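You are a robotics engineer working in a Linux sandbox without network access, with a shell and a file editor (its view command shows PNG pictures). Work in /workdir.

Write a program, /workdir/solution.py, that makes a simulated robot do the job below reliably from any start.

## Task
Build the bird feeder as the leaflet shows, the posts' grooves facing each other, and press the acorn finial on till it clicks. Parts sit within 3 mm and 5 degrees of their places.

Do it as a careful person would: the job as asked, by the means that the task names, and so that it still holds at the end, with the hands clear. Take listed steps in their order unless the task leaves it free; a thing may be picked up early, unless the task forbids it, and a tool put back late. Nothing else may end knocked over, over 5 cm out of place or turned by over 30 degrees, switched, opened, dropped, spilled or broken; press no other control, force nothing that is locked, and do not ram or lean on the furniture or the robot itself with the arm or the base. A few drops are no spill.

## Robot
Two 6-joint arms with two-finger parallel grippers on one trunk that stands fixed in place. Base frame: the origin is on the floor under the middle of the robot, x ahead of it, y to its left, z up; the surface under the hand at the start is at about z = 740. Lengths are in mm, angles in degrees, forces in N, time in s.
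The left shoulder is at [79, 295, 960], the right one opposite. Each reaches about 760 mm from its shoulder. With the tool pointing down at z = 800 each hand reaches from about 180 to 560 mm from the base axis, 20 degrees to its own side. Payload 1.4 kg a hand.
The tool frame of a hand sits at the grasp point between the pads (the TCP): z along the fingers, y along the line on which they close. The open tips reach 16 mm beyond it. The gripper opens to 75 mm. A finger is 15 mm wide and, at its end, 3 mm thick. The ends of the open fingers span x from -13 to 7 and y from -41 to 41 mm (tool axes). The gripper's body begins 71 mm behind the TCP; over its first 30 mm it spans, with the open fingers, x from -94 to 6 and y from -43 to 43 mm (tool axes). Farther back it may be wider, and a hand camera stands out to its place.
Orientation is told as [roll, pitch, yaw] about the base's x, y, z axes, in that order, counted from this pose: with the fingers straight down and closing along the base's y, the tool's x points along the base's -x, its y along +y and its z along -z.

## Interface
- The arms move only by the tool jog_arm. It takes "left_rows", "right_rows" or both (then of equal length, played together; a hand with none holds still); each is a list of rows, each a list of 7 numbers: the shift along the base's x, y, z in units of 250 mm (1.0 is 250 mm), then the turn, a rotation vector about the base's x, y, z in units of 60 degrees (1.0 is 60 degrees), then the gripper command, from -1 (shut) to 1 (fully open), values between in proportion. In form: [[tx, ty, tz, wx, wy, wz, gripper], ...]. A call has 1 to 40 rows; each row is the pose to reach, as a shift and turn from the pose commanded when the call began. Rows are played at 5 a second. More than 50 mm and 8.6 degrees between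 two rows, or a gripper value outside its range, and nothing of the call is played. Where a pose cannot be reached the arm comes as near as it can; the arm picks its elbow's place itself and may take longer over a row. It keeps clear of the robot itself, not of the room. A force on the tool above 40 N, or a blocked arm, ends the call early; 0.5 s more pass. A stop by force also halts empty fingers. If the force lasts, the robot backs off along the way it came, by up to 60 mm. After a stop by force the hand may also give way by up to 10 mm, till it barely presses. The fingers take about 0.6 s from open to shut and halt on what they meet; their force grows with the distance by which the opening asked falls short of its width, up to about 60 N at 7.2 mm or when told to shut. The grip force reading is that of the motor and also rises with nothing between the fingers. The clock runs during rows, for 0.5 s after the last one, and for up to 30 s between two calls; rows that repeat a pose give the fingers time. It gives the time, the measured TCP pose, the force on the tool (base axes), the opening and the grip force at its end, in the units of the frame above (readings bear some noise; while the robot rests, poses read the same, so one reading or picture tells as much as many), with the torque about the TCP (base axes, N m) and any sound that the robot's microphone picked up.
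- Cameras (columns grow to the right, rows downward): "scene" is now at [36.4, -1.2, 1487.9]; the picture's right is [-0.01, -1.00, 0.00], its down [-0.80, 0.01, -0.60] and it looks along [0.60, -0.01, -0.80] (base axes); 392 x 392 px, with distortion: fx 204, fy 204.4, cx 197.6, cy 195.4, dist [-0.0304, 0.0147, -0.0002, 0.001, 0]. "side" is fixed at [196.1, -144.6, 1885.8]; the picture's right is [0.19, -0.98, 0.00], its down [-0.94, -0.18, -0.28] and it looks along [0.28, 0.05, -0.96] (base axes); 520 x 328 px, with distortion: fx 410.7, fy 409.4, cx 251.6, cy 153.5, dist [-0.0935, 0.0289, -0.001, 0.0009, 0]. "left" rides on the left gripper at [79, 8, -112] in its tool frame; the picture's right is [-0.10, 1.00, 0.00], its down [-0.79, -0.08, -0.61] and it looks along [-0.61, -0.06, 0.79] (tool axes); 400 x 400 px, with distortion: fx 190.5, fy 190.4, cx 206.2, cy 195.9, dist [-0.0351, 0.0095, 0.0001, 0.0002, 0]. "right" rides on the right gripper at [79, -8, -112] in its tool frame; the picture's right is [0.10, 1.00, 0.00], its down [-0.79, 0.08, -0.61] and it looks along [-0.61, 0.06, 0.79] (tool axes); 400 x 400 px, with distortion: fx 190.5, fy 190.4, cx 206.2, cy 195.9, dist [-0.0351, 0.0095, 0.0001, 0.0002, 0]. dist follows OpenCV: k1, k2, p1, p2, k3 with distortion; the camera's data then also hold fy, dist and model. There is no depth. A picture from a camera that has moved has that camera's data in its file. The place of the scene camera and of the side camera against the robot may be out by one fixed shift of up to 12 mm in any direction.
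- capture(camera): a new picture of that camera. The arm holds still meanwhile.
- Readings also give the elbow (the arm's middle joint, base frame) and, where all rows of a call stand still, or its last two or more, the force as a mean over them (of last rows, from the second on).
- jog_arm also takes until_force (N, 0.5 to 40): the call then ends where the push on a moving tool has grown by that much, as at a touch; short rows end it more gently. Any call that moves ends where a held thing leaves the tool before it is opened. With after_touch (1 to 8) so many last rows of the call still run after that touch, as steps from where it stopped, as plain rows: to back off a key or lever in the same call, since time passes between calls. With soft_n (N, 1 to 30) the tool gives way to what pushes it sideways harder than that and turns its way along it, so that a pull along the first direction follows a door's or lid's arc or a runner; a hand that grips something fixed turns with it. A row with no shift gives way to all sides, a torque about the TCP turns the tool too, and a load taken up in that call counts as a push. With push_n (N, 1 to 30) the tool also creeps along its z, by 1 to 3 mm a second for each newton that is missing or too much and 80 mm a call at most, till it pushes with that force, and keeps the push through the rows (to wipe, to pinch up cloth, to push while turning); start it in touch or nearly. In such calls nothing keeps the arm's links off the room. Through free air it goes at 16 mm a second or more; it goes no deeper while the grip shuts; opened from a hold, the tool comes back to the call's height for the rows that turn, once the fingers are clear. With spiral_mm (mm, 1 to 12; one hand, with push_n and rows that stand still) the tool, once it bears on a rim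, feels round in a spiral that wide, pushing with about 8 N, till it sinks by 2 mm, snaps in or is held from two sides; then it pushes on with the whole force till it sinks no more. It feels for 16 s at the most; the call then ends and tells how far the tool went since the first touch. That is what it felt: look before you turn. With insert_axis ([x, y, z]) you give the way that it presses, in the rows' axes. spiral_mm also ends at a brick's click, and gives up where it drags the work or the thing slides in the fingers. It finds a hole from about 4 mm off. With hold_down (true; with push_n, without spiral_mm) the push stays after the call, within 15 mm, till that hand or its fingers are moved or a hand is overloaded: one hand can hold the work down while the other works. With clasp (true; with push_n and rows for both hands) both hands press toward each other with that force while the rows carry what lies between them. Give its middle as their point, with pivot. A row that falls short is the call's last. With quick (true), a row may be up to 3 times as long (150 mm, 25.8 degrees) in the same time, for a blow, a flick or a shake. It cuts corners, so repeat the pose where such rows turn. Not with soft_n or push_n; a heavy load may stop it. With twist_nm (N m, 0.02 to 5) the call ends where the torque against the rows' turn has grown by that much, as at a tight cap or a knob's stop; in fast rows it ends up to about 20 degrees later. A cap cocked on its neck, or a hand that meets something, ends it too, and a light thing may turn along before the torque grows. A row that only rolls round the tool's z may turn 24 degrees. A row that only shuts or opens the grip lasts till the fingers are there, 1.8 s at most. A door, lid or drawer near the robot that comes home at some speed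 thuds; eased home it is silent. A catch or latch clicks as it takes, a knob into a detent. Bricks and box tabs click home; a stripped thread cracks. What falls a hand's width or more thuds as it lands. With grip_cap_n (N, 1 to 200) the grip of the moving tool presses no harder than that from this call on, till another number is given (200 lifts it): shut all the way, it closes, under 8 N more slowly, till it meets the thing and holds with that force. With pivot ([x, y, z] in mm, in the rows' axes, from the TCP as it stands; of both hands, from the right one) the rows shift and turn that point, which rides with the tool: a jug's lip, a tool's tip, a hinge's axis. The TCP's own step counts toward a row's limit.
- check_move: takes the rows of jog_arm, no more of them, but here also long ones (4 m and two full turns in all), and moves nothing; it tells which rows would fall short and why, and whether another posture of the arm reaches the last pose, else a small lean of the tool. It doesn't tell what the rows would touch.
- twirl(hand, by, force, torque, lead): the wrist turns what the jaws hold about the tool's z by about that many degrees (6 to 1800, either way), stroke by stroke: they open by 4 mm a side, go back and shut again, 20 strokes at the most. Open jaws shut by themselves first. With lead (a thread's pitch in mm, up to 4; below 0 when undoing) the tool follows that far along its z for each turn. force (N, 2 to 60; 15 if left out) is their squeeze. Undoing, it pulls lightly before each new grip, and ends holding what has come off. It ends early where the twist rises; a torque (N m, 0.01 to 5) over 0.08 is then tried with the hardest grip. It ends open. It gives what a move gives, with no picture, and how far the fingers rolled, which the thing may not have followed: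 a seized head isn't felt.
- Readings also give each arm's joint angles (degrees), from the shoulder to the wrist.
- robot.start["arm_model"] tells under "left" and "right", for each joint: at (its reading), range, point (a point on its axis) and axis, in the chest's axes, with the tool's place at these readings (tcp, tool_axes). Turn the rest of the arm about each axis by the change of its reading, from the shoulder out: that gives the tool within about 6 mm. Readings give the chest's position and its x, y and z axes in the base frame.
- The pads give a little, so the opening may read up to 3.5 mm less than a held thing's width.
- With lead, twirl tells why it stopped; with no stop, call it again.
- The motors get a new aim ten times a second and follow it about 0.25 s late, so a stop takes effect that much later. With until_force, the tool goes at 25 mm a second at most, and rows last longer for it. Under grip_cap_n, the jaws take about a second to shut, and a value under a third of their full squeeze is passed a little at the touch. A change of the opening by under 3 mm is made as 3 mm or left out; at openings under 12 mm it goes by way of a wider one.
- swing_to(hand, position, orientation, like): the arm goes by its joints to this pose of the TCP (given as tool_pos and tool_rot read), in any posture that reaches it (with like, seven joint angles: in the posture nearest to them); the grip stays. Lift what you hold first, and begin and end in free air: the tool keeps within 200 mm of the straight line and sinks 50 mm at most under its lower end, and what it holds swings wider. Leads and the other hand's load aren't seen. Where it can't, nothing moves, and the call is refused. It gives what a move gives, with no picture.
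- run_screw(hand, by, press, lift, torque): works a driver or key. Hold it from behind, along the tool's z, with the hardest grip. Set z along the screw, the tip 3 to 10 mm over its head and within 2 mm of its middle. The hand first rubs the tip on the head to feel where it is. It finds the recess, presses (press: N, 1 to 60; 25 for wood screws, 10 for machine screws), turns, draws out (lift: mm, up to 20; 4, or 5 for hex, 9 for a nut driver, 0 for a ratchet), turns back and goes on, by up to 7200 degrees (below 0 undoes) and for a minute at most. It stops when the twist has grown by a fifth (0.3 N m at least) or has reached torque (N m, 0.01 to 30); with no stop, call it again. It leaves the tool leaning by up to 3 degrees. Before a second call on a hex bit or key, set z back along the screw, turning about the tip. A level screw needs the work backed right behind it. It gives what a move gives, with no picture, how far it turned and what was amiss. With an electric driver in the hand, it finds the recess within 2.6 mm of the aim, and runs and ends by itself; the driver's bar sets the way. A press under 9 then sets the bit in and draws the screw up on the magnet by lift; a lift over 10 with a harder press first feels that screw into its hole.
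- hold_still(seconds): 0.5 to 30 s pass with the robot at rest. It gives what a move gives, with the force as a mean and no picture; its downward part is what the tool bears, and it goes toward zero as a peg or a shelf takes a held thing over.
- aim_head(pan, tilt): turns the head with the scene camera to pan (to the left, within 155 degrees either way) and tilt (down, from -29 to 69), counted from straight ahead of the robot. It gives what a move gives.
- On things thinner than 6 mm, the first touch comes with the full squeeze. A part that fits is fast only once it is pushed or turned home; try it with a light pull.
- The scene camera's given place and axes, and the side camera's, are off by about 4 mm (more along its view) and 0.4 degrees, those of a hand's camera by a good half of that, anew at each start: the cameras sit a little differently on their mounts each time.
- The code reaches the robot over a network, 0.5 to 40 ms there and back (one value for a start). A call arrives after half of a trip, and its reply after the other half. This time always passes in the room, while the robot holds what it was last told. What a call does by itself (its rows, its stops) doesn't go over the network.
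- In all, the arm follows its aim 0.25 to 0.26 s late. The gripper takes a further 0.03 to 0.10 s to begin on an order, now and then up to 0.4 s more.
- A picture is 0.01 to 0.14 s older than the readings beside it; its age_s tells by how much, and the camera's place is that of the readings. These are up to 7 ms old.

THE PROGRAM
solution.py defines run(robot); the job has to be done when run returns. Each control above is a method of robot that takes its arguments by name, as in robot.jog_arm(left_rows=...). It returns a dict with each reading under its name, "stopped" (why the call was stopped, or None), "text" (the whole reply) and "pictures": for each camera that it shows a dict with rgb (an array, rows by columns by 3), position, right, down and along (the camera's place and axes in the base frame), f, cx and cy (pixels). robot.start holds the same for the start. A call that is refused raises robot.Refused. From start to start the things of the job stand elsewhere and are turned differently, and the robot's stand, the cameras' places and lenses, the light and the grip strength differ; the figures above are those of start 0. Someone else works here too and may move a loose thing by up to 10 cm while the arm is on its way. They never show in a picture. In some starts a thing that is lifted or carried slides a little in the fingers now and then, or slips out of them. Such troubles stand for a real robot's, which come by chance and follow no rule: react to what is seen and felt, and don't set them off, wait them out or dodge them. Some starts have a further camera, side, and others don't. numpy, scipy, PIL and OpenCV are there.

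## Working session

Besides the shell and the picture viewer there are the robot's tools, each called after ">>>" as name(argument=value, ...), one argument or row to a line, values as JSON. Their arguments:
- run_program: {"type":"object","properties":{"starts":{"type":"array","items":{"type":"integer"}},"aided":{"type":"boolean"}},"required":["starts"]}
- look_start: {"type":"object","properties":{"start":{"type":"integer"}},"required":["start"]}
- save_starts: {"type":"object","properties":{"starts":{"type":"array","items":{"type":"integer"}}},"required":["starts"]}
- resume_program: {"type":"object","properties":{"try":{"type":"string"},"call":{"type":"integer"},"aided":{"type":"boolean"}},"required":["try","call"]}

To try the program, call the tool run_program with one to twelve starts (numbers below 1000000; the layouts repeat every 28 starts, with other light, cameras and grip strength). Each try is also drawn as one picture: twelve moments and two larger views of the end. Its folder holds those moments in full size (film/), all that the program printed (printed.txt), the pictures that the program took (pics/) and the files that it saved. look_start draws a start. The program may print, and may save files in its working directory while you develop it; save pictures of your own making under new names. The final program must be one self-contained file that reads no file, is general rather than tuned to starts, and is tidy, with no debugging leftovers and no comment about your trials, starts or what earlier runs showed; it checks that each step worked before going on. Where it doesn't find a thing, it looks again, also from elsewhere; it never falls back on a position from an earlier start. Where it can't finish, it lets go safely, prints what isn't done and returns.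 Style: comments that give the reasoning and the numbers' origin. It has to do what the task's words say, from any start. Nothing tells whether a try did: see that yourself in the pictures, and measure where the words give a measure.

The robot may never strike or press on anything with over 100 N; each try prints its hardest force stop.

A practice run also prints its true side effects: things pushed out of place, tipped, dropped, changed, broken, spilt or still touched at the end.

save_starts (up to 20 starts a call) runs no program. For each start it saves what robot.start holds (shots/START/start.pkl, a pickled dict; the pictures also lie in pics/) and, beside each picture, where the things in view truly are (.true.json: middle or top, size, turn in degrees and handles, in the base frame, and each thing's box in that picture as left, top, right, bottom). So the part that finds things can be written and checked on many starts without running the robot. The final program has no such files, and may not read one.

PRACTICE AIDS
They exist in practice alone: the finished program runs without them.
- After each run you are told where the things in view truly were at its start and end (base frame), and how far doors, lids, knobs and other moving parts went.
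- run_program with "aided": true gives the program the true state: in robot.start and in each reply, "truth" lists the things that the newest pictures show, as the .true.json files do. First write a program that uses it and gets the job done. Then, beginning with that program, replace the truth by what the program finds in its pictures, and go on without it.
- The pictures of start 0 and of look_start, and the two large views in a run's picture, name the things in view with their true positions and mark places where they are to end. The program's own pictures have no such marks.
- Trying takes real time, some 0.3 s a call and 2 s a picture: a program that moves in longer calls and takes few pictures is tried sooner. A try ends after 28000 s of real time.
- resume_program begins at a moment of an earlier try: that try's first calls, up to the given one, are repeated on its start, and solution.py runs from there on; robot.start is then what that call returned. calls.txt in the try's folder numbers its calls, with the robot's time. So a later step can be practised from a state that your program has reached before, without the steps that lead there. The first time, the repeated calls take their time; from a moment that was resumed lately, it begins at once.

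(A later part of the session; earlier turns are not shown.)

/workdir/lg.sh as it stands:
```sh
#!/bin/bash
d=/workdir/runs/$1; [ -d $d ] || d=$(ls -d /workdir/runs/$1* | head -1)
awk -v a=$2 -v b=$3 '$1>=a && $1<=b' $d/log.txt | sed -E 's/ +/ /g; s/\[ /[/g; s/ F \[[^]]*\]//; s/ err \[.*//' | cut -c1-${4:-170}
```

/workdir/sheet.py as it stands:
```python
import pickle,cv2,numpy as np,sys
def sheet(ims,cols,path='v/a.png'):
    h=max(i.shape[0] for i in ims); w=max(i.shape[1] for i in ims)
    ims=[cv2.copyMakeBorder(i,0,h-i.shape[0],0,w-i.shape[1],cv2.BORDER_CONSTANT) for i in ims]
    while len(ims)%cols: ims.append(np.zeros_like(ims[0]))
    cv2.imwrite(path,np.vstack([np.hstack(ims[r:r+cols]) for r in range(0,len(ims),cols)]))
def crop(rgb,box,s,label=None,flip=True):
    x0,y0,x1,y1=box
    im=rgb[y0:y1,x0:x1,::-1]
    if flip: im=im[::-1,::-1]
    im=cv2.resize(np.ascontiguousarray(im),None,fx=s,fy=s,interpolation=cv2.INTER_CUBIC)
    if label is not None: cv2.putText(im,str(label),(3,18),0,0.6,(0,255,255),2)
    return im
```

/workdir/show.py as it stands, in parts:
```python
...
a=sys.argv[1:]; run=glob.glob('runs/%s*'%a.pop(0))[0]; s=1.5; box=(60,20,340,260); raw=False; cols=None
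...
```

```bash
cd /workdir && ./lg.sh 052_start197 355 390 150
```

```text
 355 776.0 grip 0 gap 21.7 
 356 777.8 line l miss [0.5 -0.1 5. ] 
 356 777.8 SEAT acorn [416.9 -62. 952. ]
 358 791.1 travel l [413.7 -61.6 1013.6] q [-58.8 39.3 58.6 71.9 35.1 -106.5]
 359 791.1 confirm base True 477/0.95/0.89/1 
 359 791.1 pic 98 panel:464/0.78/1 post :340/0.99/1 roof:395/0.98/3 rel [1.3 -1.6 29.9] [-0.9 0.1 -0. ] gap 21.7
 359 791.1 confirm acorn True 75/0.94/0.86/3 rel [3.4 -2.3 16.9] [-0.6 -3.8 -0. ] gap 21.7 doubt [0.4, 0.3, 1.1, 0.6, 0.6, 1.1]
 359 791.1 SECOND LOOK
 360 797.2 travel r [289.1 -260.4 1081.7] q [-20.6 -18.8 107.8 78.2 60.4 73.5]
 361 797.2 confirm base True 1174/0.95/0.89/2 
 361 797.2 pic 99 panel:254/0.99/2 roof:649/0.93/1 rel [3.2 -2.4 16.8] [-0.6 -3.8 -0. ] gap 21.7
 361 797.2 confirm acorn None 21/1.00/0.92/3 rel [3.2 -2.4 16.8] [-0.6 -3.8 -0. ] gap 21.7 doubt [0.4, 0.3, 1.1, 0.6, 0.6, 1.1]
 362 798.9 travel r [289.4 -260.3 1078.9] q [-20.4 -18. 107.6 78.3 60.1 73.3]
 363 798.9 confirm base True 1207/0.94/0.88/1 
 363 798.9 pic 100 panel:264/0.97/1 roof:643/0.93/1 rel [3.2 -2.4 16.8] [-0.6 -3.8 -0. ] gap 21.7
 363 798.9 confirm acorn None 21/1.00/0.81/3 rel [3.2 -2.4 16.8] [-0.6 -3.8 -0. ] gap 21.7 doubt [0.4, 0.3, 1.1, 0.6, 0.6, 1.1]
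 364 800.5 line l miss [-0.4 -0.9 0.3] rel [-0.3 -0.9 23.6] [-0.1 -0.4 0.1] gap 21.7 
 365 800.5 confirm base True 416/0.90/0.89/2 
 365 800.5 pic 101 panel:431/0.93/1 post :350/0.99/1 roof:363/0.97/1 rel [-0.3 -1. 23.2] [-0.3 -0.3 0.1] gap 21.7
 365 800.5 confirm acorn True 75/0.94/0.86/0 rel [-0.3 -0.9 23.5] [0. -0.3 0.1] gap 21.7 doubt [0.3, 0.3, 0.8, 0.5, 0.4, 1.1]
 366 803.5 stroke True corner [0.3 -2.3 -10.8] rel [0.3 -2.3 -0.8] [-0.4 -0.2 0.1] gap 21.7
 366 803.5 ENTER acorn True [0. 0.]
 367 805.0 stroke True corner [-0.2 1.5 -11.3] rel [-0.2 1.5 -1.3] [-0.2 -0.1 -0.1] gap 21.7
 367 805.0 LOWER acorn True
 368 806.6 !! None ['heard: thud']
 368 806.6 grip 42.0 gap 41.7 rel [0. 0. 0.] [0. 0. 0.] gap 41.7
 369 808.3 line l miss [0.2 -0.6 0.2] rel [0. 0. 0.] [0. 0. 0.] gap 41.7 
 370 808.3 confirm base True 681/0.67/0.75/2 
 370 808.3 pic 102 panel:447/0.97/0 post :368/0.99/1 roof:377/0.96/1 rel [0. 0. 0.] [0. 0. 0.] gap 41.7
 370 808.3 confirm acorn False 97/0.43/0.00/10 rel [0. 0. 0.] [0. 0. 0.] gap 41.7 doubt [0.3, 0.3, 0.5, 1.0, 1.0, 0.0]
 371 814.4 travel r [193.1 -513.6 1008. ] q [-54.4 7. 90.5 82.7 0.1 -0.2]
 372 821.0 travel l [398.4 -8.5 1055.6] q [-32.8 20. 70.7 56.6 -32.1 -31.6]
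 373 821.0 confirm base True 926/0.84/0.82/3 
 373 821.0 pic 103 roof:598/0.97/3 cupol:196/0.90/3 rel [0. 0. 0.] [0. 0. 0.] gap 41.7
 373 821.0 confirm acorn False 106/0.32/0.04/7 rel [0. 0. 0.] [0. 0. 0.] gap 41.7 doubt [0.3, 0.3, 0.5, 1.0, 1.0, 0.0]
 374 825.3 travel l [340.1 -67.3 1043.8] q [-64.6 18.3 82.7 44.2 50.8 52. ]
 375 825.3 confirm base True 846/0.84/0.83/6 
 375 825.3 pic 104 roof:540/0.97/6 cupol:180/0.88/2 rel [0. 0. 0.] [0. 0. 0.] gap 41.7
 375 825.3 confirm acorn False 108/0.43/0.00/7 rel [0. 0. 0.] [0. 0. 0.] gap 41.7 doubt [0.3, 0.3, 0.5, 1.0, 1.0, 0.0]
 375 825.3 TROUBLE the acorn is not where it was
 375 825.3 RECOVER acorn 0
 376 831.6 travel l [207.7 517.8 1009.9] q [54.3 6.9 90.4 82.7 0.1 0.5]
 377 836.0 travel r [389. -74.4 1069.6] q [32.3 15.4 68.6 68.2 5.8 7.9]
 378 836.0 confirm base True 1340/0.76/0.84/1 
 378 836.0 pic 105 panel:353/0.98/2 post :250/0.99/1 roof:829/0.85/0 cupol:209/0.80/1 
 378 836.0 confirm acorn False 120/0.24/0.00/3 
 379 841.0 travel r [193.3 -514.1 1009.6] q [-54.5 7. 90.2 82.9 0.1 -0.6]
 380 846.2 travel l [398.6 -7.2 1056.3] q [-32.6 19.8 70.9 56.5 -32.1 -31.7]
 381 846.2 confirm base True 920/0.82/0.82/1 
 381 846.2 pic 106 roof:599/0.97/1 cupol:195/0.88/0 
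 381 846.2 confirm acorn False 95/0.21/0.01/4 
 381 846.2 RECOVER sits acorn False [417. -61.9 952.2]
 381 846.2 RELOCATE acorn
 382 851.9 travel l [206.3 517.6 1010.7] q [54.6 6.8 90.4 83. -0.1 0.4]
 383 851.9 pic 107 panel:218/0.93/0 base:202/0.90/0 post :174/1.00/0 roof:288/0.81/1 
 383 851.9 find acorn False [417. -62. 970.2] -167
 383 851.9 find acorn False [417. -62. 970.2] -167
 384 857.0 travel r [330. -196.5 1117.2] q [6. -8.4 86.6 74.1 36.9 45.5]
 385 857.0 pic 108 base:212/0.87/0 panel:198/1.00/0 post :174/0.98/0 roof:745/0.87/1 
 385 857.0 find acorn True [528.9 -94.8 751.5] -99
 386 860.7 travel r [499.4 -205.2 828.7] q [-3.3 45. 87.9 40.2 60.7 79.3]
 387 860.7 pic 109 base:752/0.88/8 roof:255/0.94/3 post:239/0.93/0 post:279/1.00/2 
 387 860.7 find acorn True [528.9 -94.8 751.5] -99
 387 860.7 TROUBLE no hand can bring the acorn to its place
 387 860.7 TROUBLE no hand can bring the acorn to its place
 387 860.7 TROUBLE no hand can bring the acorn to its place
 387 860.7 TROUBLE no hand can bring the acorn to its place
 387 860.7 TROUBLE no hand can bring the acorn to its place
 387 860.7 TROUBLE no hand can bring the acorn to its place
 387 860.7 TROUBLE no hand can bring the acorn to its place
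 387 860.7 TROUBLE no hand can bring the acorn to its place
 388 897.0 travel r [191.4 -513.2 1008. ] q [-54.6 7. 90.7 82.8 0.1 -0.1]
```

```bash
cd /workdir && grep -n -i "acorn" runs/052_start201/log.txt | grep -v " pic " | head -12 | cut -c1-150; ./lg.sh 052_start201 345 395 150
```

```text
11:   3    5.9   find acorn True [ 560.  -267.6  751.5] -78
61:  34   72.9   find acorn True [ 564.7 -272.7  751.5] 93
643: 351  694.0 PICK acorn right tilt 88 [ 565.5 -271.6  751.6]
646: 353  701.7   confirm acorn True 151/0.95/0.99/12  
648: 353  701.7 PICK acorn right tilt 88 [ 575.1 -272.6  751.6]
651: 355  713.5   confirm acorn True 122/0.88/0.95/9  
654: 357  715.1   confirm acorn True 131/0.98/0.90/1  
660: 362  721.9 SEAT acorn [ 440.  -222.   750.9]
662: 363  724.0 TROUBLE the acorn is not where it was
663: 363  724.0 RECOVER acorn 0
666: 365  728.0 RELOCATE acorn
669: 367  732.0   find acorn True [ 515.6 -231.5  751.5] -91
 345 685.7 line r miss [0.4 1.2 1.4] rel [-1. -0.9 40.5] [0.1 0.1 -0.2] gap 54.6 
 346 685.7 confirm base True 1048/0.92/0.98/1 
 346 685.7 pic 94 panel:358/0.97/1 post :171/0.95/0 roof:1049/0.93/1 rel [-1. -1.2 40.7] [0. 0.1 -0.2] gap 54.6
 346 685.7 confirm cupola True 262/0.82/0.69/0 rel [-0.9 -1.2 40.7] [0.1 0. -0.3] gap 54.6 doubt [0.3, 0.2, 0.2, 0.2, 0.2, 0.5]
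 347 688.8 stroke True corner [-0.7 -0.3 -8.7] rel [-0.7 -0.3 19.3] [-0.1 -0. 0.1] gap 54.6
 347 688.8 ENTER cupola True [0. 0.]
 348 690.7 stroke True corner [-0.5 -0.1 -28.4] rel [-0.5 -0.1 -0.4] [0.1 -0.1 -0. ] gap 54.6
 348 690.7 LOWER cupola True
 349 692.2 grip 74.0 gap 73.8 rel [0. 0. 0.] [0. 0. 0.] gap 73.8
 350 694.0 line r miss [1.2 0.9 2. ] rel [0. 0. 0.] [0. 0. 0.] gap 73.8 
 351 694.0 confirm base True 1661/0.91/0.94/1 
 351 694.0 pic 95 panel:327/0.99/0 roof:1210/0.92/1 rel [0. 0. 0.] [0. 0. 0.] gap 73.8
 351 694.0 confirm cupola True 233/0.94/0.72/5 rel [-0.2 0.3 -0.5] [0.2 0.6 0. ] gap 73.8 doubt [0.2, 0.2, 0.2, 0.3, 0.2, 0.0]
 351 694.0 misfit 0.19 
 351 694.0 SEATED rel [-0.2 0.3 -0.5] [0.2 0.6 0. ] gap 73.8
 351 694.0 CHECKPOINT 12
 351 694.0 PICK acorn right tilt 88 [565.5 -271.6 751.6]
 352 701.7 travel r [567.2 -277.4 805.6] q [-2.5 74. 27.2 82.6 0.2 -83.9]
 353 701.7 pic 96 
 353 701.7 confirm acorn True 151/0.95/0.99/12 
 353 701.7 TROUBLE the right arm cannot reach
 353 701.7 PICK acorn right tilt 88 [575.1 -272.6 751.6]
 354 713.5 travel r [555.4 -273. 800.2] q [2.7 54.2 66.9 43.5 1. 1.4]
 355 713.5 pic 97 
 355 713.5 confirm acorn True 122/0.88/0.95/9 
 356 715.1 line r miss [1.6 0.4 0.9] 
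 357 715.1 pic 98 
 357 715.1 confirm acorn True 131/0.98/0.90/1 
 358 716.5 line r miss [1.7 1.2 1. ] 
 359 717.6 line r miss [-1.7 0.1 -2.2] 
 360 718.7 line r miss [0.1 0.2 0. ] 
 361 720.2 grip 0 gap 35.3 
 362 721.9 line r miss [1.1 0. 3.3] 
 362 721.9 SEAT acorn [440. -222. 750.9]
 363 724.0 !! stopped in row 6 (right hand): the held thing left the tool; the commanded pose is now the measured one ['stopped in row 6 (right hand):
 363 724.0 TROUBLE the acorn is not where it was
 363 724.0 RECOVER acorn 0
 364 725.5 grip 54.431763229819964 gap 54.2 
 365 728.0 line r miss [2.6 0.1 7.6] 
 365 728.0 RELOCATE acorn
 366 732.0 travel r [204.2 -524.8 1010. ] q [-54.4 6.9 90.3 82.7 -0.1 -1.1]
 367 732.0 pic 99 base:295/0.93/0 panel:239/0.92/0 post :188/0.95/0 roof:357/0.85/0 
 367 732.0 find acorn True [515.6 -231.5 751.5] -91
 368 738.8 travel r [500.9 -243. 836.8] q [2.1 37.9 88.6 40.4 25.3 53.7]
 369 738.8 pic 100 base:515/0.93/2 roof:225/0.95/2 post:234/0.57/1 post:166/0.86/0 
 369 738.8 find acorn True [517. -231.9 751.5] -88
 369 738.8 PICK acorn right tilt 73 [517. -231.9 751.5]
 370 742.6 travel r [514.9 -212.4 802.8] q [20. 65.6 48.5 75.4 -14. 71.5]
 371 742.6 pic 101 
 371 742.6 confirm acorn True 144/0.92/0.99/2 
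 372 744.4 line r miss [0.8 -1.4 -0.5] 
 373 744.4 pic 102 
 373 744.4 confirm acorn True 164/0.84/0.99/4 
 374 746.0 line r miss [1.7 0. 0.6] 
 375 747.5 grip 0 gap 21.4 
 376 749.2 line r miss [0.9 0.2 2.3] 
 376 749.2 SEAT acorn [406.6 -5.7 952.6]
 378 760.0 travel r [400. -9.3 1011.3] q [36.5 -0.6 128.1 -16.1 7. 2.1]
 379 760.0 confirm base True 865/0.81/0.86/1 
 379 760.0 pic 103 base:865/0.81/1 roof:522/0.85/1 panel:192/0.97/0 cupol:327/0.78/4 rel [-0.2 -2.1 33.2] [0. -0.2 1.2] gap 21.4
 379 760.0 confirm acorn True 143/0.86/0.57/8 rel [-0.4 -1.2 32.8] [1.6 -0.3 1.2] gap 21.4 doubt [0.3, 0.3, 0.1, 0.4, 0.4, 0.6]
 379 760.0 SECOND LOOK
 380 767.3 travel l [343.2 89.3 1031.5] q [-22.4 -26.8 142.9 -10. -36.6 -11.5]
 381 767.3 confirm base True 691/0.87/0.94/5 
 381 767.3 pic 104 roof:503/0.85/5 cupol:182/0.78/1 rel [-0.3 -1.7 32.2] [1.6 -0.3 1.2] gap 21.4
 381 767.3 confirm acorn True 57/0.98/0.98/1 rel [-0.6 -1.7 32.2] [1.6 -0.3 1.2] gap 21.4 doubt [0.2, 0.2, 0.1, 0.4, 0.3, 0.6]
 382 768.8 line r miss [0. -0.2 0.6] rel [-0.1 -0.2 23.4] [0. -0.2 0. ] gap 21.4 
 383 768.8 confirm base True 916/0.77/0.88/2 
 383 768.8 pic 105 roof:588/0.84/2 panel:178/0.97/0 cupol:304/0.68/4 rel [-0. 0.1 23.4] [0.1 -0.3 -0.1] gap 21.4
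 383 768.8 confirm acorn True 143/0.90/0.54/1 rel [-0. 0.2 23.4] [0.4 -0.3 -0.2] gap 21.4 doubt [0.2, 0.2, 0.1, 0.3, 0.3, 0.6]
 384 771.8 stroke True corner [0.3 -0.1 -7.7] rel [0.3 -0.1 2.3] [-0. -0.1 0. ] gap 21.4
 384 771.8 ENTER acorn True [0. 0.]
 385 773.4 stroke True corner [-0.9 0. -9.3] rel [-0.9 0. 0.7] [0. 0.3 0. ] gap 21.4
 385 773.4 LOWER acorn True
 386 774.9 grip 42.0 gap 42.2 rel [0. 0. 0.] [0. 0. 0.] gap 42.2
 387 776.6 line r miss [-0.6 -1.4 -3.3] rel [0. 0. 0.] [0. 0. 0.] gap 42.2 
 388 776.6 confirm base True 1069/0.74/0.89/1 
 388 776.6 pic 106 roof:656/0.76/2 cupol:211/0.71/1 rel [0. 0. 0.] [0. 0. 0.] gap 42.2
 388 776.6 confirm acorn True 139/0.98/0.69/11 rel [-0.1 0. 1.6] [-0.2 0.6 0. ] gap 42.2 doubt [0.2, 0.2, 0.1, 0.4, 0.4, 0.0]
 388 776.6 misfit 0.53 
 388 776.6 SEATED rel [-0.1 0. 1.6] [-0.2 0.6 0. ] gap 42.2
 388 776.6 CHECKPOINT 13
 388 776.6 PRESS
 389 783.0 travel r [201.7 -521.3 1009.2] q [-54.3 6.3 91.2 82.5 -0.1 -1.2]
 390 786.4 travel l [388.6 13. 1018.7] q [-41.7 17.4 77.4 52.1 -2.7 -5.3]
 391 786.4 confirm base True 1208/0.95/0.93/8 
 391 786.4 pic 107 roof:848/0.98/6 post :170/0.97/6 cupol:210/0.85/1 
 391 786.4 confirm acorn True 121/0.97/0.99/2 
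 392 788.4 line l miss [-0.3 -0.7 1.4] 
 393 788.4 confirm base True 1282/0.94/0.94/4 
 393 788.4 pic 108 roof:898/0.96/4 cupol:233/0.87/1 
 393 788.4 confirm acorn True 133/0.98/0.99/0 
 394 790.1 line l miss [0.2 -0.8 0.7] 
 395 791.6 grip 0 gap 22.0 
```

```bash
cd /workdir && cat show.py | head -30; ./lg.sh 052_start197 335 356 150 | grep -v travel; python3 show.py 052_start197 96 97 98 99 100 101
```

```text
"""show.py RUN n n n ... [-s scale] [-b x0,y0,x1,y1] [-r]: sheet of the program's pictures with the fitted edges"""
import sys,pickle,glob,cv2,numpy as np
from sheet import sheet
a=sys.argv[1:]; run=glob.glob('runs/%s*'%a.pop(0))[0]; s=1.5; box=(60,20,340,260); raw=False; cols=None
def opt(f):
    if f in a: i=a.index(f); v=a[i+1]; del a[i:i+2]; return v
s=float(opt('-s') or s); b=opt('-b'); box=tuple(map(int,b.split(','))) if b else box; cols=opt('-c')
if '-r' in a: a.remove('-r'); raw=True
S=pickle.load(open(run+'/shots.pkl','rb')); ims=[]
ns=[n for x in a for n in (range(int(x.split('-')[0]),int(x.split('-')[1])+1) if '-' in x else [int(x)])]
for n in ns:
    if n>=len(S): break
    call,(cam,p),pts=S[n]
    im=cv2.resize(np.ascontiguousarray(p['rgb'][...,::-1]),None,fx=s,fy=s,interpolation=cv2.INTER_CUBIC)
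    for P,seen in ([] if raw else pts):
        for q in ((P+.5)*s-.5).round().astype(int): cv2.circle(im,tuple(q),0 if s<2.5 else 1,(0,255,255) if seen else (255,0,255),-1)
    bx=box if cam!='scene' or b else (60,70,340,310)
    im=im[int(bx[1]*s):int(bx[3]*s),int(bx[0]*s):int(bx[2]*s)]
    if cam!='scene': im=np.ascontiguousarray(im[::-1,::-1])
    cv2.putText(im,'%d %s c%d'%(n,cam[0],call),(3,14),0,0.5,(0,255,0),1); ims.append(im)
sheet(ims,int(cols or max(1,min(len(ims),1700//ims[0].shape[1]))))
 335 740.6 stroke False corner [1. 1.1 1.2] rel [1. 1.1 29.2] [1.7 -1.3 0.1] gap 53.0
 336 742.3 stroke False corner [1.8 1.6 1. ] rel [1.8 1.6 29. ] [1.2 -0.9 -0.1] gap 53.0
 337 744.0 stroke False corner [1.3 1.5 0.6] rel [1.3 1.5 28.6] [1.1 -1. -0.1] gap 53.0
 337 744.0 ENTER cupola False [0.3 0.2]
 338 745.6 line r miss [-1.4 -0.2 0.7] rel [1.2 0.8 51.3] [0.2 -0.1 -0. ] gap 53.0 
 338 745.6 SECOND LOOK
 340 752.5 confirm base True 608/0.97/0.96/3 
 340 752.5 pic 93 roof:608/0.97/3 rel [1.5 0.8 51.6] [0.2 -0.1 -0. ] gap 53.0
 340 752.5 confirm cupola True 98/0.81/0.91/12 rel [2.8 2.4 50.1] [0.2 -0.2 -0. ] gap 53.0 doubt [0.3, 0.7, 0.3, 0.3, 0.3, 0.6]
 341 753.9 line r miss [-1.1 -0. -1.3] rel [1. 0.5 43.3] [0.2 -0.1 -0. ] gap 53.0 
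 342 753.9 confirm base True 1241/0.88/0.95/15 
 342 753.9 pic 94 roof:1242/0.88/15 post :247/0.99/14 panel:239/1.00/1 rel [0.3 -0.1 44.3] [0.4 -0.2 -0. ] gap 53.0
 342 753.9 confirm cupola True 249/0.88/0.67/0 rel [0.3 -0.1 44.3] [0.4 -0.2 -0.1] gap 53.0 doubt [0.2, 0.2, 0.1, 0.2, 0.2, 0.5]
 343 757.0 stroke True corner [-0.9 -1.7 -8.7] rel [-0.9 -1.7 19.3] [-0.3 0.1 -0.1] gap 53.0
 343 757.0 ENTER cupola True [-0.3 -0.3]
 344 758.9 stroke True corner [-0.4 -0.7 -27.4] rel [-0.4 -0.7 0.6] [-0.1 0. 0. ] gap 53.0
 344 758.9 LOWER cupola True
 345 760.4 grip 74.0 gap 74.0 rel [0. 0. 0.] [0. 0. 0.] gap 74.0
 346 762.1 line r miss [0.3 0.3 1.1] rel [0. 0. 0.] [0. 0. 0.] gap 74.0 
 347 762.1 confirm base True 1990/0.85/0.93/3 
 347 762.1 pic 95 base:310/0.79/1 panel:339/1.00/3 roof:1219/0.84/2 post :260/1.00/0 rel [0. 0. 0.] [0. 0. 0.] gap 74.0
 347 762.1 confirm cupola True 228/0.94/0.83/3 rel [-0.2 0.6 0.1] [0.1 -0.2 0. ] gap 74.0 doubt [0.2, 0.2, 0.2, 0.2, 0.2, 0.0]
 347 762.1 misfit 0.21 
 347 762.1 SEATED rel [-0.2 0.6 0.1] [0.1 -0.2 0. ] gap 74.0
 347 762.1 CHECKPOINT 12
 347 762.1 PICK acorn left tilt 38 [617.3 -3.5 751.5]
 350 770.2 pic 96 base:390/0.93/3 post:267/0.90/4 post:257/0.97/0 
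 350 770.2 confirm acorn True 107/0.95/0.92/1 
 351 771.9 line l miss [0.6 -0.6 1.2] 
 352 771.9 pic 97 base:319/0.95/1 post:272/0.96/0 
 352 771.9 confirm acorn True 110/1.00/0.87/3 
 353 773.4 line l miss [0.3 -0.3 1.7] 
 354 774.5 line l miss [0.3 -0. -0.2] 
 355 776.0 grip 0 gap 21.7 
 356 777.8 line l miss [0.5 -0.1 5. ] 
 356 777.8 SEAT acorn [416.9 -62. 952. ]
```

View /workdir/v/a.png

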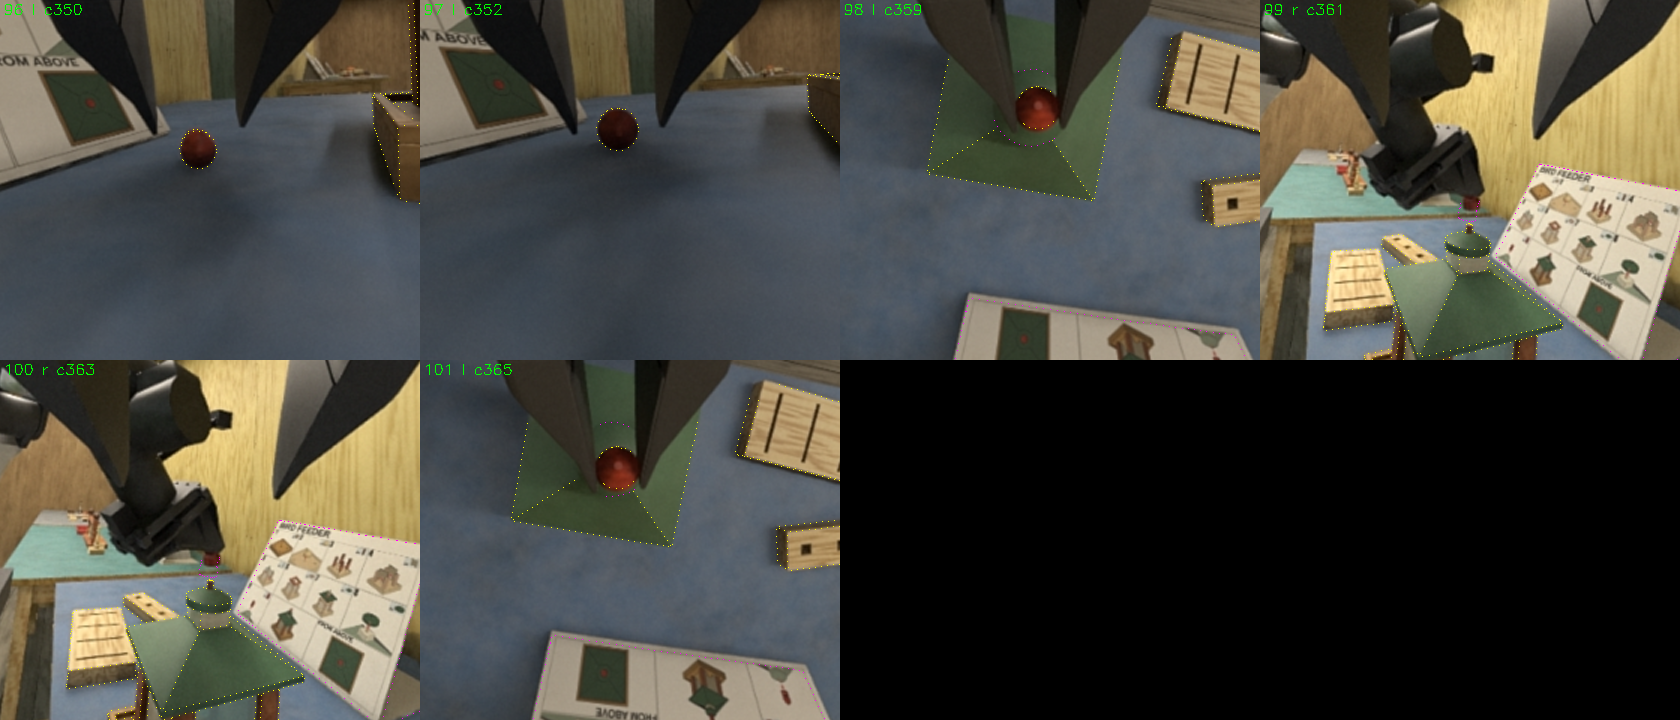

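```bash
cd /workdir && python3 show.py 052_start197 99 100 -s 8 -b 170,95,230,155 && cp v/a.png v/b.png && python3 show.py 052_start197 97 98 101 -s 8 -b 170,150,240,220 && python3 - <<'E'
import cv2
from sheet import sheet
sheet([cv2.imread('v/b.png'),cv2.imread('v/a.png')],1)
E
cat src/40_estimate.py | sed -n '/^class Outline/,$p' | head -5; grep -n "^class \|^def " src/30_picture.py src/40_estimate.py src/50_arm.py; ls runs/051_start197/pics | grep png | tail -48 | tr '\n' ' '
```

```text
src/30_picture.py:21:def soft(x):
src/30_picture.py:25:def first_balance(rgb):
src/30_picture.py:34:class Picture:
src/30_picture.py:98:def unhidden(eye, points, bodies, balls=None):
src/30_picture.py:118:class Outline:
src/30_picture.py:211:class Sighting:
src/30_picture.py:288:def silhouette(picture, camera, members, zoom, border):
src/30_picture.py:305:class Search:
src/40_estimate.py:14:class Filter:
src/40_estimate.py:44:class Node:
src/40_estimate.py:98:class Chain:
src/40_estimate.py:127:class Thing(Node):
src/50_arm.py:28:class Trouble(Exception):
src/50_arm.py:32:class Jammed(Trouble):
src/50_arm.py:36:class Missing(Trouble):
src/50_arm.py:44:def read_pose(reply, name):
src/50_arm.py:48:def hand_members(opening):
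src/50_arm.py:54:def link_balls(side, q):
src/50_arm.py:61:def bare_hand(opening):
src/50_arm.py:65:class Router:
src/50_arm.py:130:class Arm:
299_right.png 302_right.png 304_right.png 310_right.png 312_right.png 317_right.png 319_right.png 321_right.png 327_right.png 329_right.png 336_right.png 338_right.png 340_right.png 348_right.png 350_right.png 355_right.png 359_left.png 361_left.png 364_left.png 373_scene.png 375_right.png 378_left.png 380_left.png 382_left.png 390_scene.png 392_right.png 395_left.png 397_left.png 399_left.png 406_left.png 408_right.png 410_right.png 412_left.png 424_left.png 429_right.png 431_right.png 433_right.png 435_right.png 437_right.png 451_right.png 453_right.png 468_right.png 471_right.png 487_right.png 489_right.png 491_right.png 493_right.png 502_right.png 
```

View /workdir/v/a.png

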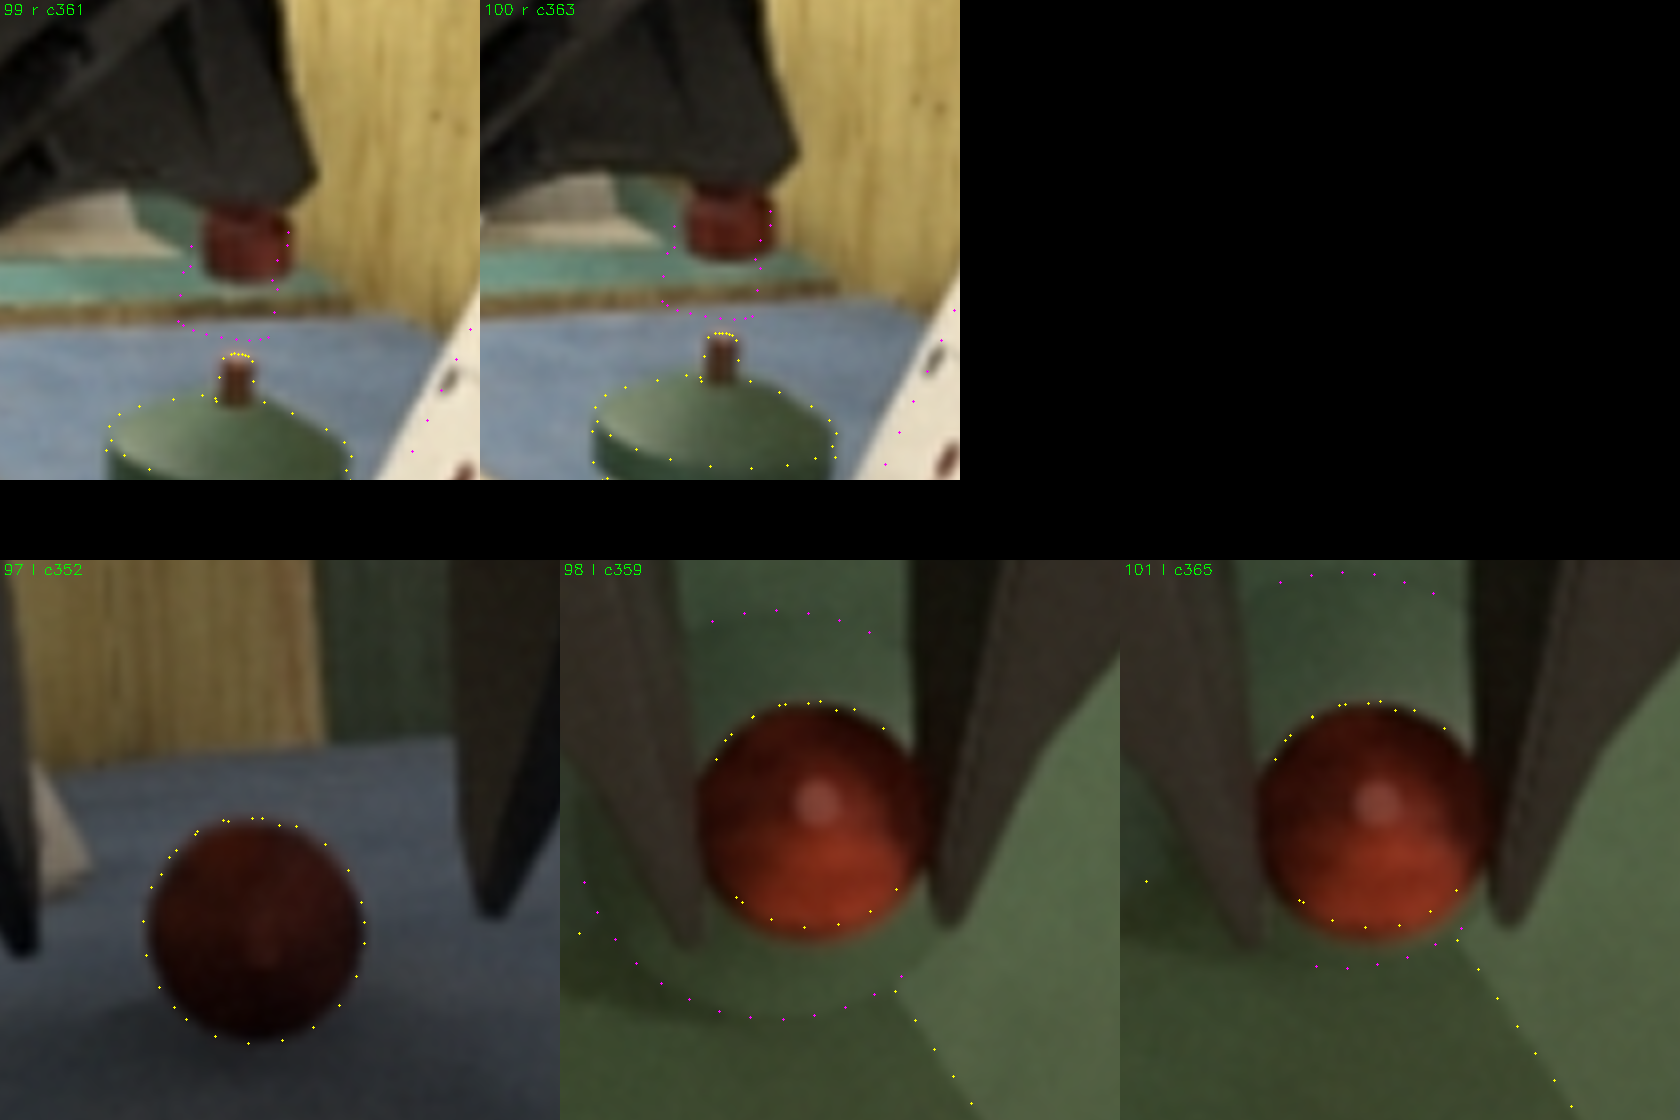

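```bash
cd /workdir && sed -n 34,287p src/30_picture.py
```

```text
class Picture:
    def __init__(self, shot, balance=None):
        self.reported = shift(*shot["position"])
        u, _, vt = np.linalg.svd(np.array([shot["right"], shot["down"], shot["along"]]).T)
        self.reported[:3, :3] = u @ vt
        self.focal = np.array([shot["f"], shot.get("fy", shot["f"])])
        self.centre = np.array([shot["cx"], shot["cy"]])
        self.distortion = np.array(shot.get("dist", np.zeros(5)), float)
        rgb = np.asarray(shot["rgb"], np.float32)[..., :3]
        self.size = np.array(rgb.shape[1::-1])
        gain, grey = balance or first_balance(rgb)
        rgb = gain * rgb
        # Blur spreads light, not its gamma-coded value: only in linear light is an edge where it seems.
        self.light = (rgb / 255) ** GAMMA
        smooth = cv2.GaussianBlur(rgb, (0, 0), 0.7) + 4
        self.bright = smooth.mean(2)
        chroma = np.log(smooth[..., ::2] / smooth[..., 1:2])
        # The blue table is the white balance; a picture with little of it keeps the camera's last one.
        red, blue = np.moveaxis(chroma - grey, 2, 0)
        table = (blue - red > 0.14) & (blue > 0.03) & (self.bright > 45)
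        if table.mean() > (0.2 if balance else 0.01):
            grey = np.median(chroma[table], 0) - COLOURS["table"][0]
        self.balance, self.chroma = (gain, grey), (chroma - grey).astype(np.float32)
        self.matches = {}

    def match(self, colour):
        """How well each pixel fits the colour, from 0 to 1."""
        if colour not in self.matches:
            red, blue = self.chroma[..., 0], self.chroma[..., 1]
            if colour == "glass":    # a pane takes red out of whatever lies behind it
                fit = soft((0.09 - red) / 0.08) * (1 - self.match("table"))
            elif colour == "paper":
                fit = soft((0.13 - np.hypot(red - 0.015, blue + 0.04)) / 0.05) * soft((self.bright - 110) / 30)
            else:
                (u, v), weakest, strongest, stray = COLOURS[colour]
                along, across = (red * u + blue * v) / (u * u + v * v), (red * v - blue * u) / (u * u + v * v)
                fit = (soft((along - weakest) / 0.25) * soft((strongest - along) / 0.4)
                       * soft((stray - np.abs(np.arctan2(across, along)) / RAD) / (0.6 * stray)))
            self.matches[colour] = fit.astype(np.float32)
        return self.matches[colour]

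    def project(self, points):
        """Pixels of points that are given in the camera's frame."""
        depth = np.maximum(points[..., 2], 1.0)
        x, y = points[..., 0] / depth, points[..., 1] / depth
        k1, k2, p1, p2, k3 = self.distortion
        r = np.minimum(x * x + y * y, 3.0)
        gain = 1 + r * (k1 + r * (k2 + r * k3))
        return np.stack([x * gain + 2 * p1 * x * y + p2 * (r + 2 * x * x),
                         y * gain + 2 * p2 * x * y + p1 * (r + 2 * y * y)], -1) * self.focal + self.centre

    def rays(self, pixels):
        plain = (np.asarray(pixels, float).reshape(-1, 1, 2) - self.centre) / self.focal
        flat = cv2.undistortPoints(plain, np.eye(3), self.distortion).reshape(-1, 2)
        return np.column_stack([flat, np.ones(len(flat))])

    def contains(self, pixels, border=3):
        return ((pixels > border) & (pixels < self.size - 1 - border)).all(-1)

    @staticmethod
    def read(image, pixels, method=cv2.INTER_LINEAR):
        return cv2.remap(image, pixels.astype(np.float32), None, method, borderMode=cv2.BORDER_REPLICATE)


def unhidden(eye, points, bodies, balls=None):
    """Which points the eye sees past the bodies, given as (shape, pose, swell), and past the balls."""
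    seen = np.ones(len(points), bool)
    ways = points - eye
    lengths = np.maximum((ways * ways).sum(1), 1e-9)

    def passes(centre, radius):
        nearest = np.clip(ways @ (centre - eye) / lengths, 0, 1)[:, None] * ways + eye
        return seen & (((nearest - centre) ** 2).sum(1) < radius ** 2)

    for shape, pose, swell in bodies:
        near = np.flatnonzero(passes(carry(pose, shape.centre), shape.radius + max(swell, 0)))
        if len(near):
            back = inverse(pose)
            seen[near] = np.isinf(shape.entries(carry(back, eye), carry(back, points[near]), swell).min(1))
    for ball in () if balls is None else balls:
        seen &= ~passes(ball[:3], ball[3])
    return seen


class Outline:
    """Points on the visible edges of some rigidly joined shapes, as one picture should show them."""

    def __init__(self, picture, camera, members, others, balls=None, spacing=3.0):
        self.picture, self.camera = picture, camera
        eye, to_camera = camera[:3, 3], inverse(camera)
        # A shape's own edges lie on its skin, so it hides only what is a little under that.
        bodies = [(shape, pose, -0.35) for shape, pose in members] + others
        columns = []
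        for shape, pose in members:
            ends = carry(pose, shape.edges(carry(inverse(pose), eye)))
            ends = ends[carry(to_camera, ends)[..., 2].min(1) > 15]
            pixels = picture.project(carry(to_camera, ends))
            length = np.linalg.norm(pixels[:, 1] - pixels[:, 0], axis=1)
            count = np.clip(np.round(length / spacing), 1, 40).astype(int) * (length > 0.3)
            edge = np.repeat(np.arange(len(ends)), count)
            share = (np.arange(len(edge)) - np.repeat(np.cumsum(count) - count, count) + 0.5) / count[edge]
            way = ends[edge, 1] - ends[edge, 0]
            points = ends[edge, 0] + way * share[:, None]
            keep = picture.contains(picture.project(carry(to_camera, points))) & (points[:, 2] > TABLE - 2)
            keep[keep] = unhidden(eye, points[keep], bodies, balls)
            points, way, edge = points[keep], way[keep], edge[keep]
            if not len(points):
                continue
            pixels = picture.project(carry(to_camera, points))
            along = picture.project(carry(to_camera, points + way * 0.01)) - pixels
            normal = along[:, ::-1] * (-1, 1) / np.linalg.norm(along, axis=1)[:, None]
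            # Which colour of this shape, if any, lies just to either side of the edge.
            sides = []
            for sign in (-1, 1):
                far = carry(inverse(pose) @ camera, picture.rays(pixels + sign * 0.6 * normal) * 3000)
                entries = shape.entries(carry(inverse(pose), eye), far)
                sides.append(np.where(np.isinf(entries.min(1)), "", np.array(shape.colours)[entries.argmin(1)]))
            stands_for = np.minimum(length[edge] / count[edge], 6.0)
            columns.append((points, pixels, normal, np.stack(sides, 1), stands_for, np.bincount(edge)[edge]))
        self.length = 0.0
        if columns:
            self.points, self.pixels, self.normal, self.sides, self.span, self.fellows = (
                np.concatenate(column) for column in zip(*columns))
            self.length = self.span.sum()
            local = carry(to_camera, self.points)
            self.scale = picture.focal[0] / local[:, 2]
            slant = -(self.normal * local[:, :2]).sum(1) / local[:, 2]
            self.pull = np.column_stack([self.normal, slant]) * self.scale[:, None] @ camera[:3, :3].T

    def slopes(self, pivot):
        """Pixels that each edge point moves across its edge per mm and degree of a nudge about pivot."""
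        return np.hstack([self.pull, np.cross(self.points - pivot, self.pull) * RAD])

    def scan(self, reach, step):
        """Across each edge point: offsets, edge strength, and the own colour's fit on either side."""
        gap = max(1, round(1.0 / step))
        count = int(reach / step) + 2 * gap
        offsets = np.arange(-count, count + 1) * step
        across = self.pixels[:, None] + self.normal[:, None] * offsets[None, :, None]
        along = (self.normal[:, ::-1] * (1, -1))[:, None] * np.minimum(self.span / 3, 1.2)[:, None, None]
        light = sum(Picture.read(self.picture.light, across + k * along, cv2.INTER_CUBIC) for k in (-1, 0, 1)) / 3
        change = np.linalg.norm(light[:, 3 * gap:-gap] - light[:, gap:-3 * gap], axis=2)
        level = np.linalg.norm(light[:, 3 * gap:-gap] + light[:, gap:-3 * gap], axis=2) / 2
        own = np.where(self.sides[:, 0] != "", self.sides[:, 0], self.sides[:, 1])
        fits = np.zeros((2,) + change.shape, np.float32)
        for side, window in enumerate((slice(0, -4 * gap), slice(4 * gap, None))):
            wanted = np.where(self.sides[:, side] != "", self.sides[:, side], own)
            for colour in set(wanted) - {""}:
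                rows = wanted == colour
                fits[side, rows] = Picture.read(self.picture.match(colour), across[rows][:, window])
        inside = (self.sides != "").T[:, :, None]
        contrast = change / (level + 0.03)
        return offsets[2 * gap:-2 * gap], change, contrast, (fits * inside).max(0), (fits * ~inside).max(0)

    def likeness(self, reach):
        """Table of how much each offset looks like this edge, for searching."""
        offsets, _, contrast, inner, outer = self.scan(reach, 1.0)
        rim = (self.sides == "").any(1)[:, None]
        edge = np.minimum(contrast / 0.45, 1) * (0.25 + 0.75 * inner)
        table = 0.6 * edge + 0.5 * rim * (inner - outer) + 0.15 * inner
        return offsets, (table * self.span[:, None]).astype(np.float32)

    def nearest_edges(self, reach):
        """Offset of the best edge near each point, its error in px (inf: none), and the colour's fit."""
        offsets, change, contrast, inner, _ = self.scan(reach.max() + 0.5, STEP)
        peak = np.zeros(change.shape, bool)
        peak[:, 1:-1] = (change[:, 1:-1] > change[:, :-2]) & (change[:, 1:-1] >= change[:, 2:])
        worth = peak * np.minimum(contrast, 0.7) * (0.3 + 0.7 * inner) * np.exp(-1.2 * (offsets / reach[:, None]) ** 2)
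        worth[np.abs(offsets) > reach[:, None] + 0.3] = 0
        rows, best = np.arange(len(change)), np.clip(worth.argmax(1), 1, len(offsets) - 2)
        before, at, after = (change[rows, best + k] for k in (-1, 0, 1))
        offset = offsets[best] + STEP * np.clip((before - after) / (2 * (before - 2 * at + after) - 1e-9), -1, 1)
        strength = contrast[rows, best]
        error = np.where((worth[rows, best] > 0) & (strength > 0.1), np.hypot(0.18, 0.07 / (strength + 1e-3)), np.inf)
        return offset, error, inner[:, len(offsets) // 2]


class Sighting:
    """Result of fitting shapes to a picture: a nudge about pivot, and what the edges say about it."""

    def __init__(self, picture, camera, members, others, balls, pivot, spread, rng):
        self.step, self.length = np.zeros(6), 0.0
        self.edge_share = self.colour_share = self.score = self.surprise = 0.0
        self.information, self.evidence = np.zeros((6, 6)), np.zeros(6)
        self.slopes = None   # of the nudge, per state of the filter

        def outline(spacing):
            moved = nudge(self.step, pivot)
            return Outline(picture, camera, [(shape, moved @ pose) for shape, pose in members], others, balls, spacing)

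        values, vectors = np.linalg.eigh(spread)
        root = vectors * np.sqrt(np.maximum(values, 1e-10))
        prior = np.linalg.inv(root @ root.T)
        seen = outline(3.0)
        self.expected = seen.length
        if seen.length < 15:
            return
        doubt = np.linalg.norm(seen.slopes(pivot) @ root, axis=1)
        if np.percentile(doubt, 80) > 0.9:
            white, width = np.zeros(6), np.eye(6) * 1.2
            for reach in (3 * doubt.max() + 2, doubt.max() + 3):
                white, width = self.search(seen, pivot + self.step[:3], root, white, width, min(reach, 45), rng)
                self.step = root @ white
                seen = outline(3.0)
                if seen.length < 15:
                    return
        for widest in (2.5, 1.8, 1.2):
            reach = np.clip(2.5 * np.linalg.norm(seen.slopes(pivot) @ root, axis=1) + 0.8, 1.2, widest)
            offset, error, colour = seen.nearest_edges(reach)
            slopes = seen.slopes(pivot + self.step[:3])
            # Points of one edge share a bias (bevel, shade) of about 0.15 px and 0.1 mm: it must not average out.
            weight = 1 / (error ** 2 * 3 / seen.span + seen.fellows * (0.15 ** 2 + (0.1 * seen.scale) ** 2))
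            change = np.zeros(6)
            for _ in range(6):
                trust = weight / (1 + ((offset - slopes @ change) / (0.45 * widest)) ** 2) ** 2
                self.information = slopes.T * trust @ slopes
                self.evidence = slopes.T @ (trust * (offset + slopes @ self.step))
                change = np.linalg.solve(self.information + prior, self.evidence) - self.step
            self.step = self.step + change
            hit = np.isfinite(error) & (np.abs(offset - slopes @ change) < 0.7)
            self.length = seen.length
            # Lines within the outline may well be too faint or too close together to show.
            self.edge_share = np.average(hit, weights=seen.span * np.where(hit | (seen.sides == "").any(1), 1, 0.4))
            self.colour_share = np.average(colour, weights=seen.span)
            self.score = (seen.span * (hit * (0.5 + 0.5 * colour) - 0.35)).sum()
            if widest > 1.2:
                seen = outline(3.0)
                if seen.length < 15:
                    break
        self.surprise = float(self.step @ prior @ self.step)

    def edged(self, share):
        """Whether this share of the edges is there; a surprise of 45 is past all chance for six unknowns."""
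        return self.length > 25 and self.edge_share > share and self.surprise < 45

    @property
    def good(self):
        return self.edged(0.55) and self.colour_share > 0.4

    def search(self, seen, pivot, root, white, width, reach, rng):
        """Cross-entropy search in the prior's whitened coordinates, on the tabled likeness."""
        offsets, table = seen.likeness(reach)
        rows = np.arange(0, len(table), len(table) // 300 + 1)
        slopes, start = seen.slopes(pivot)[rows] @ root, white
        for _ in range(4):
            tries = white + rng.standard_normal((700, 6)) @ width.T
            columns = np.clip(np.rint((tries - start) @ slopes.T - offsets[0]), 0, len(offsets) - 1).astype(int)
            score = table[rows, columns].sum(1) / seen.span[rows].sum() - 0.005 * (tries ** 2).sum(1)
            best = tries[np.argsort(-score)[:24]]
            white = best[:8].mean(0)
            width = np.linalg.cholesky(np.cov(best.T) + 1e-3 * np.eye(6))
        return white, width * 1.5
```

```bash
cd /workdir && python3 - <<'E'
import cv2, numpy as np
from sheet import sheet
names="359_left 361_left 364_left 375_right 380_left 382_left 392_right 397_left 399_left 406_left 408_right 410_right 412_left 424_left 429_right 431_right 433_right 435_right 437_right 451_right 453_right 468_right 471_right 487_right 489_right 491_right 493_right 502_right".split()
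ims=[]
for n in names:
    im=cv2.imread(f'runs/051_start197/pics/{n}.png')[60:260,100:300][::-1,::-1]
    im=cv2.resize(np.ascontiguousarray(im),(230,230),interpolation=cv2.INTER_CUBIC)
    cv2.putText(im,n,(3,14),0,0.5,(0,255,255),1); ims.append(im)
sheet(ims,7)
E
```

```text
(no output)
```

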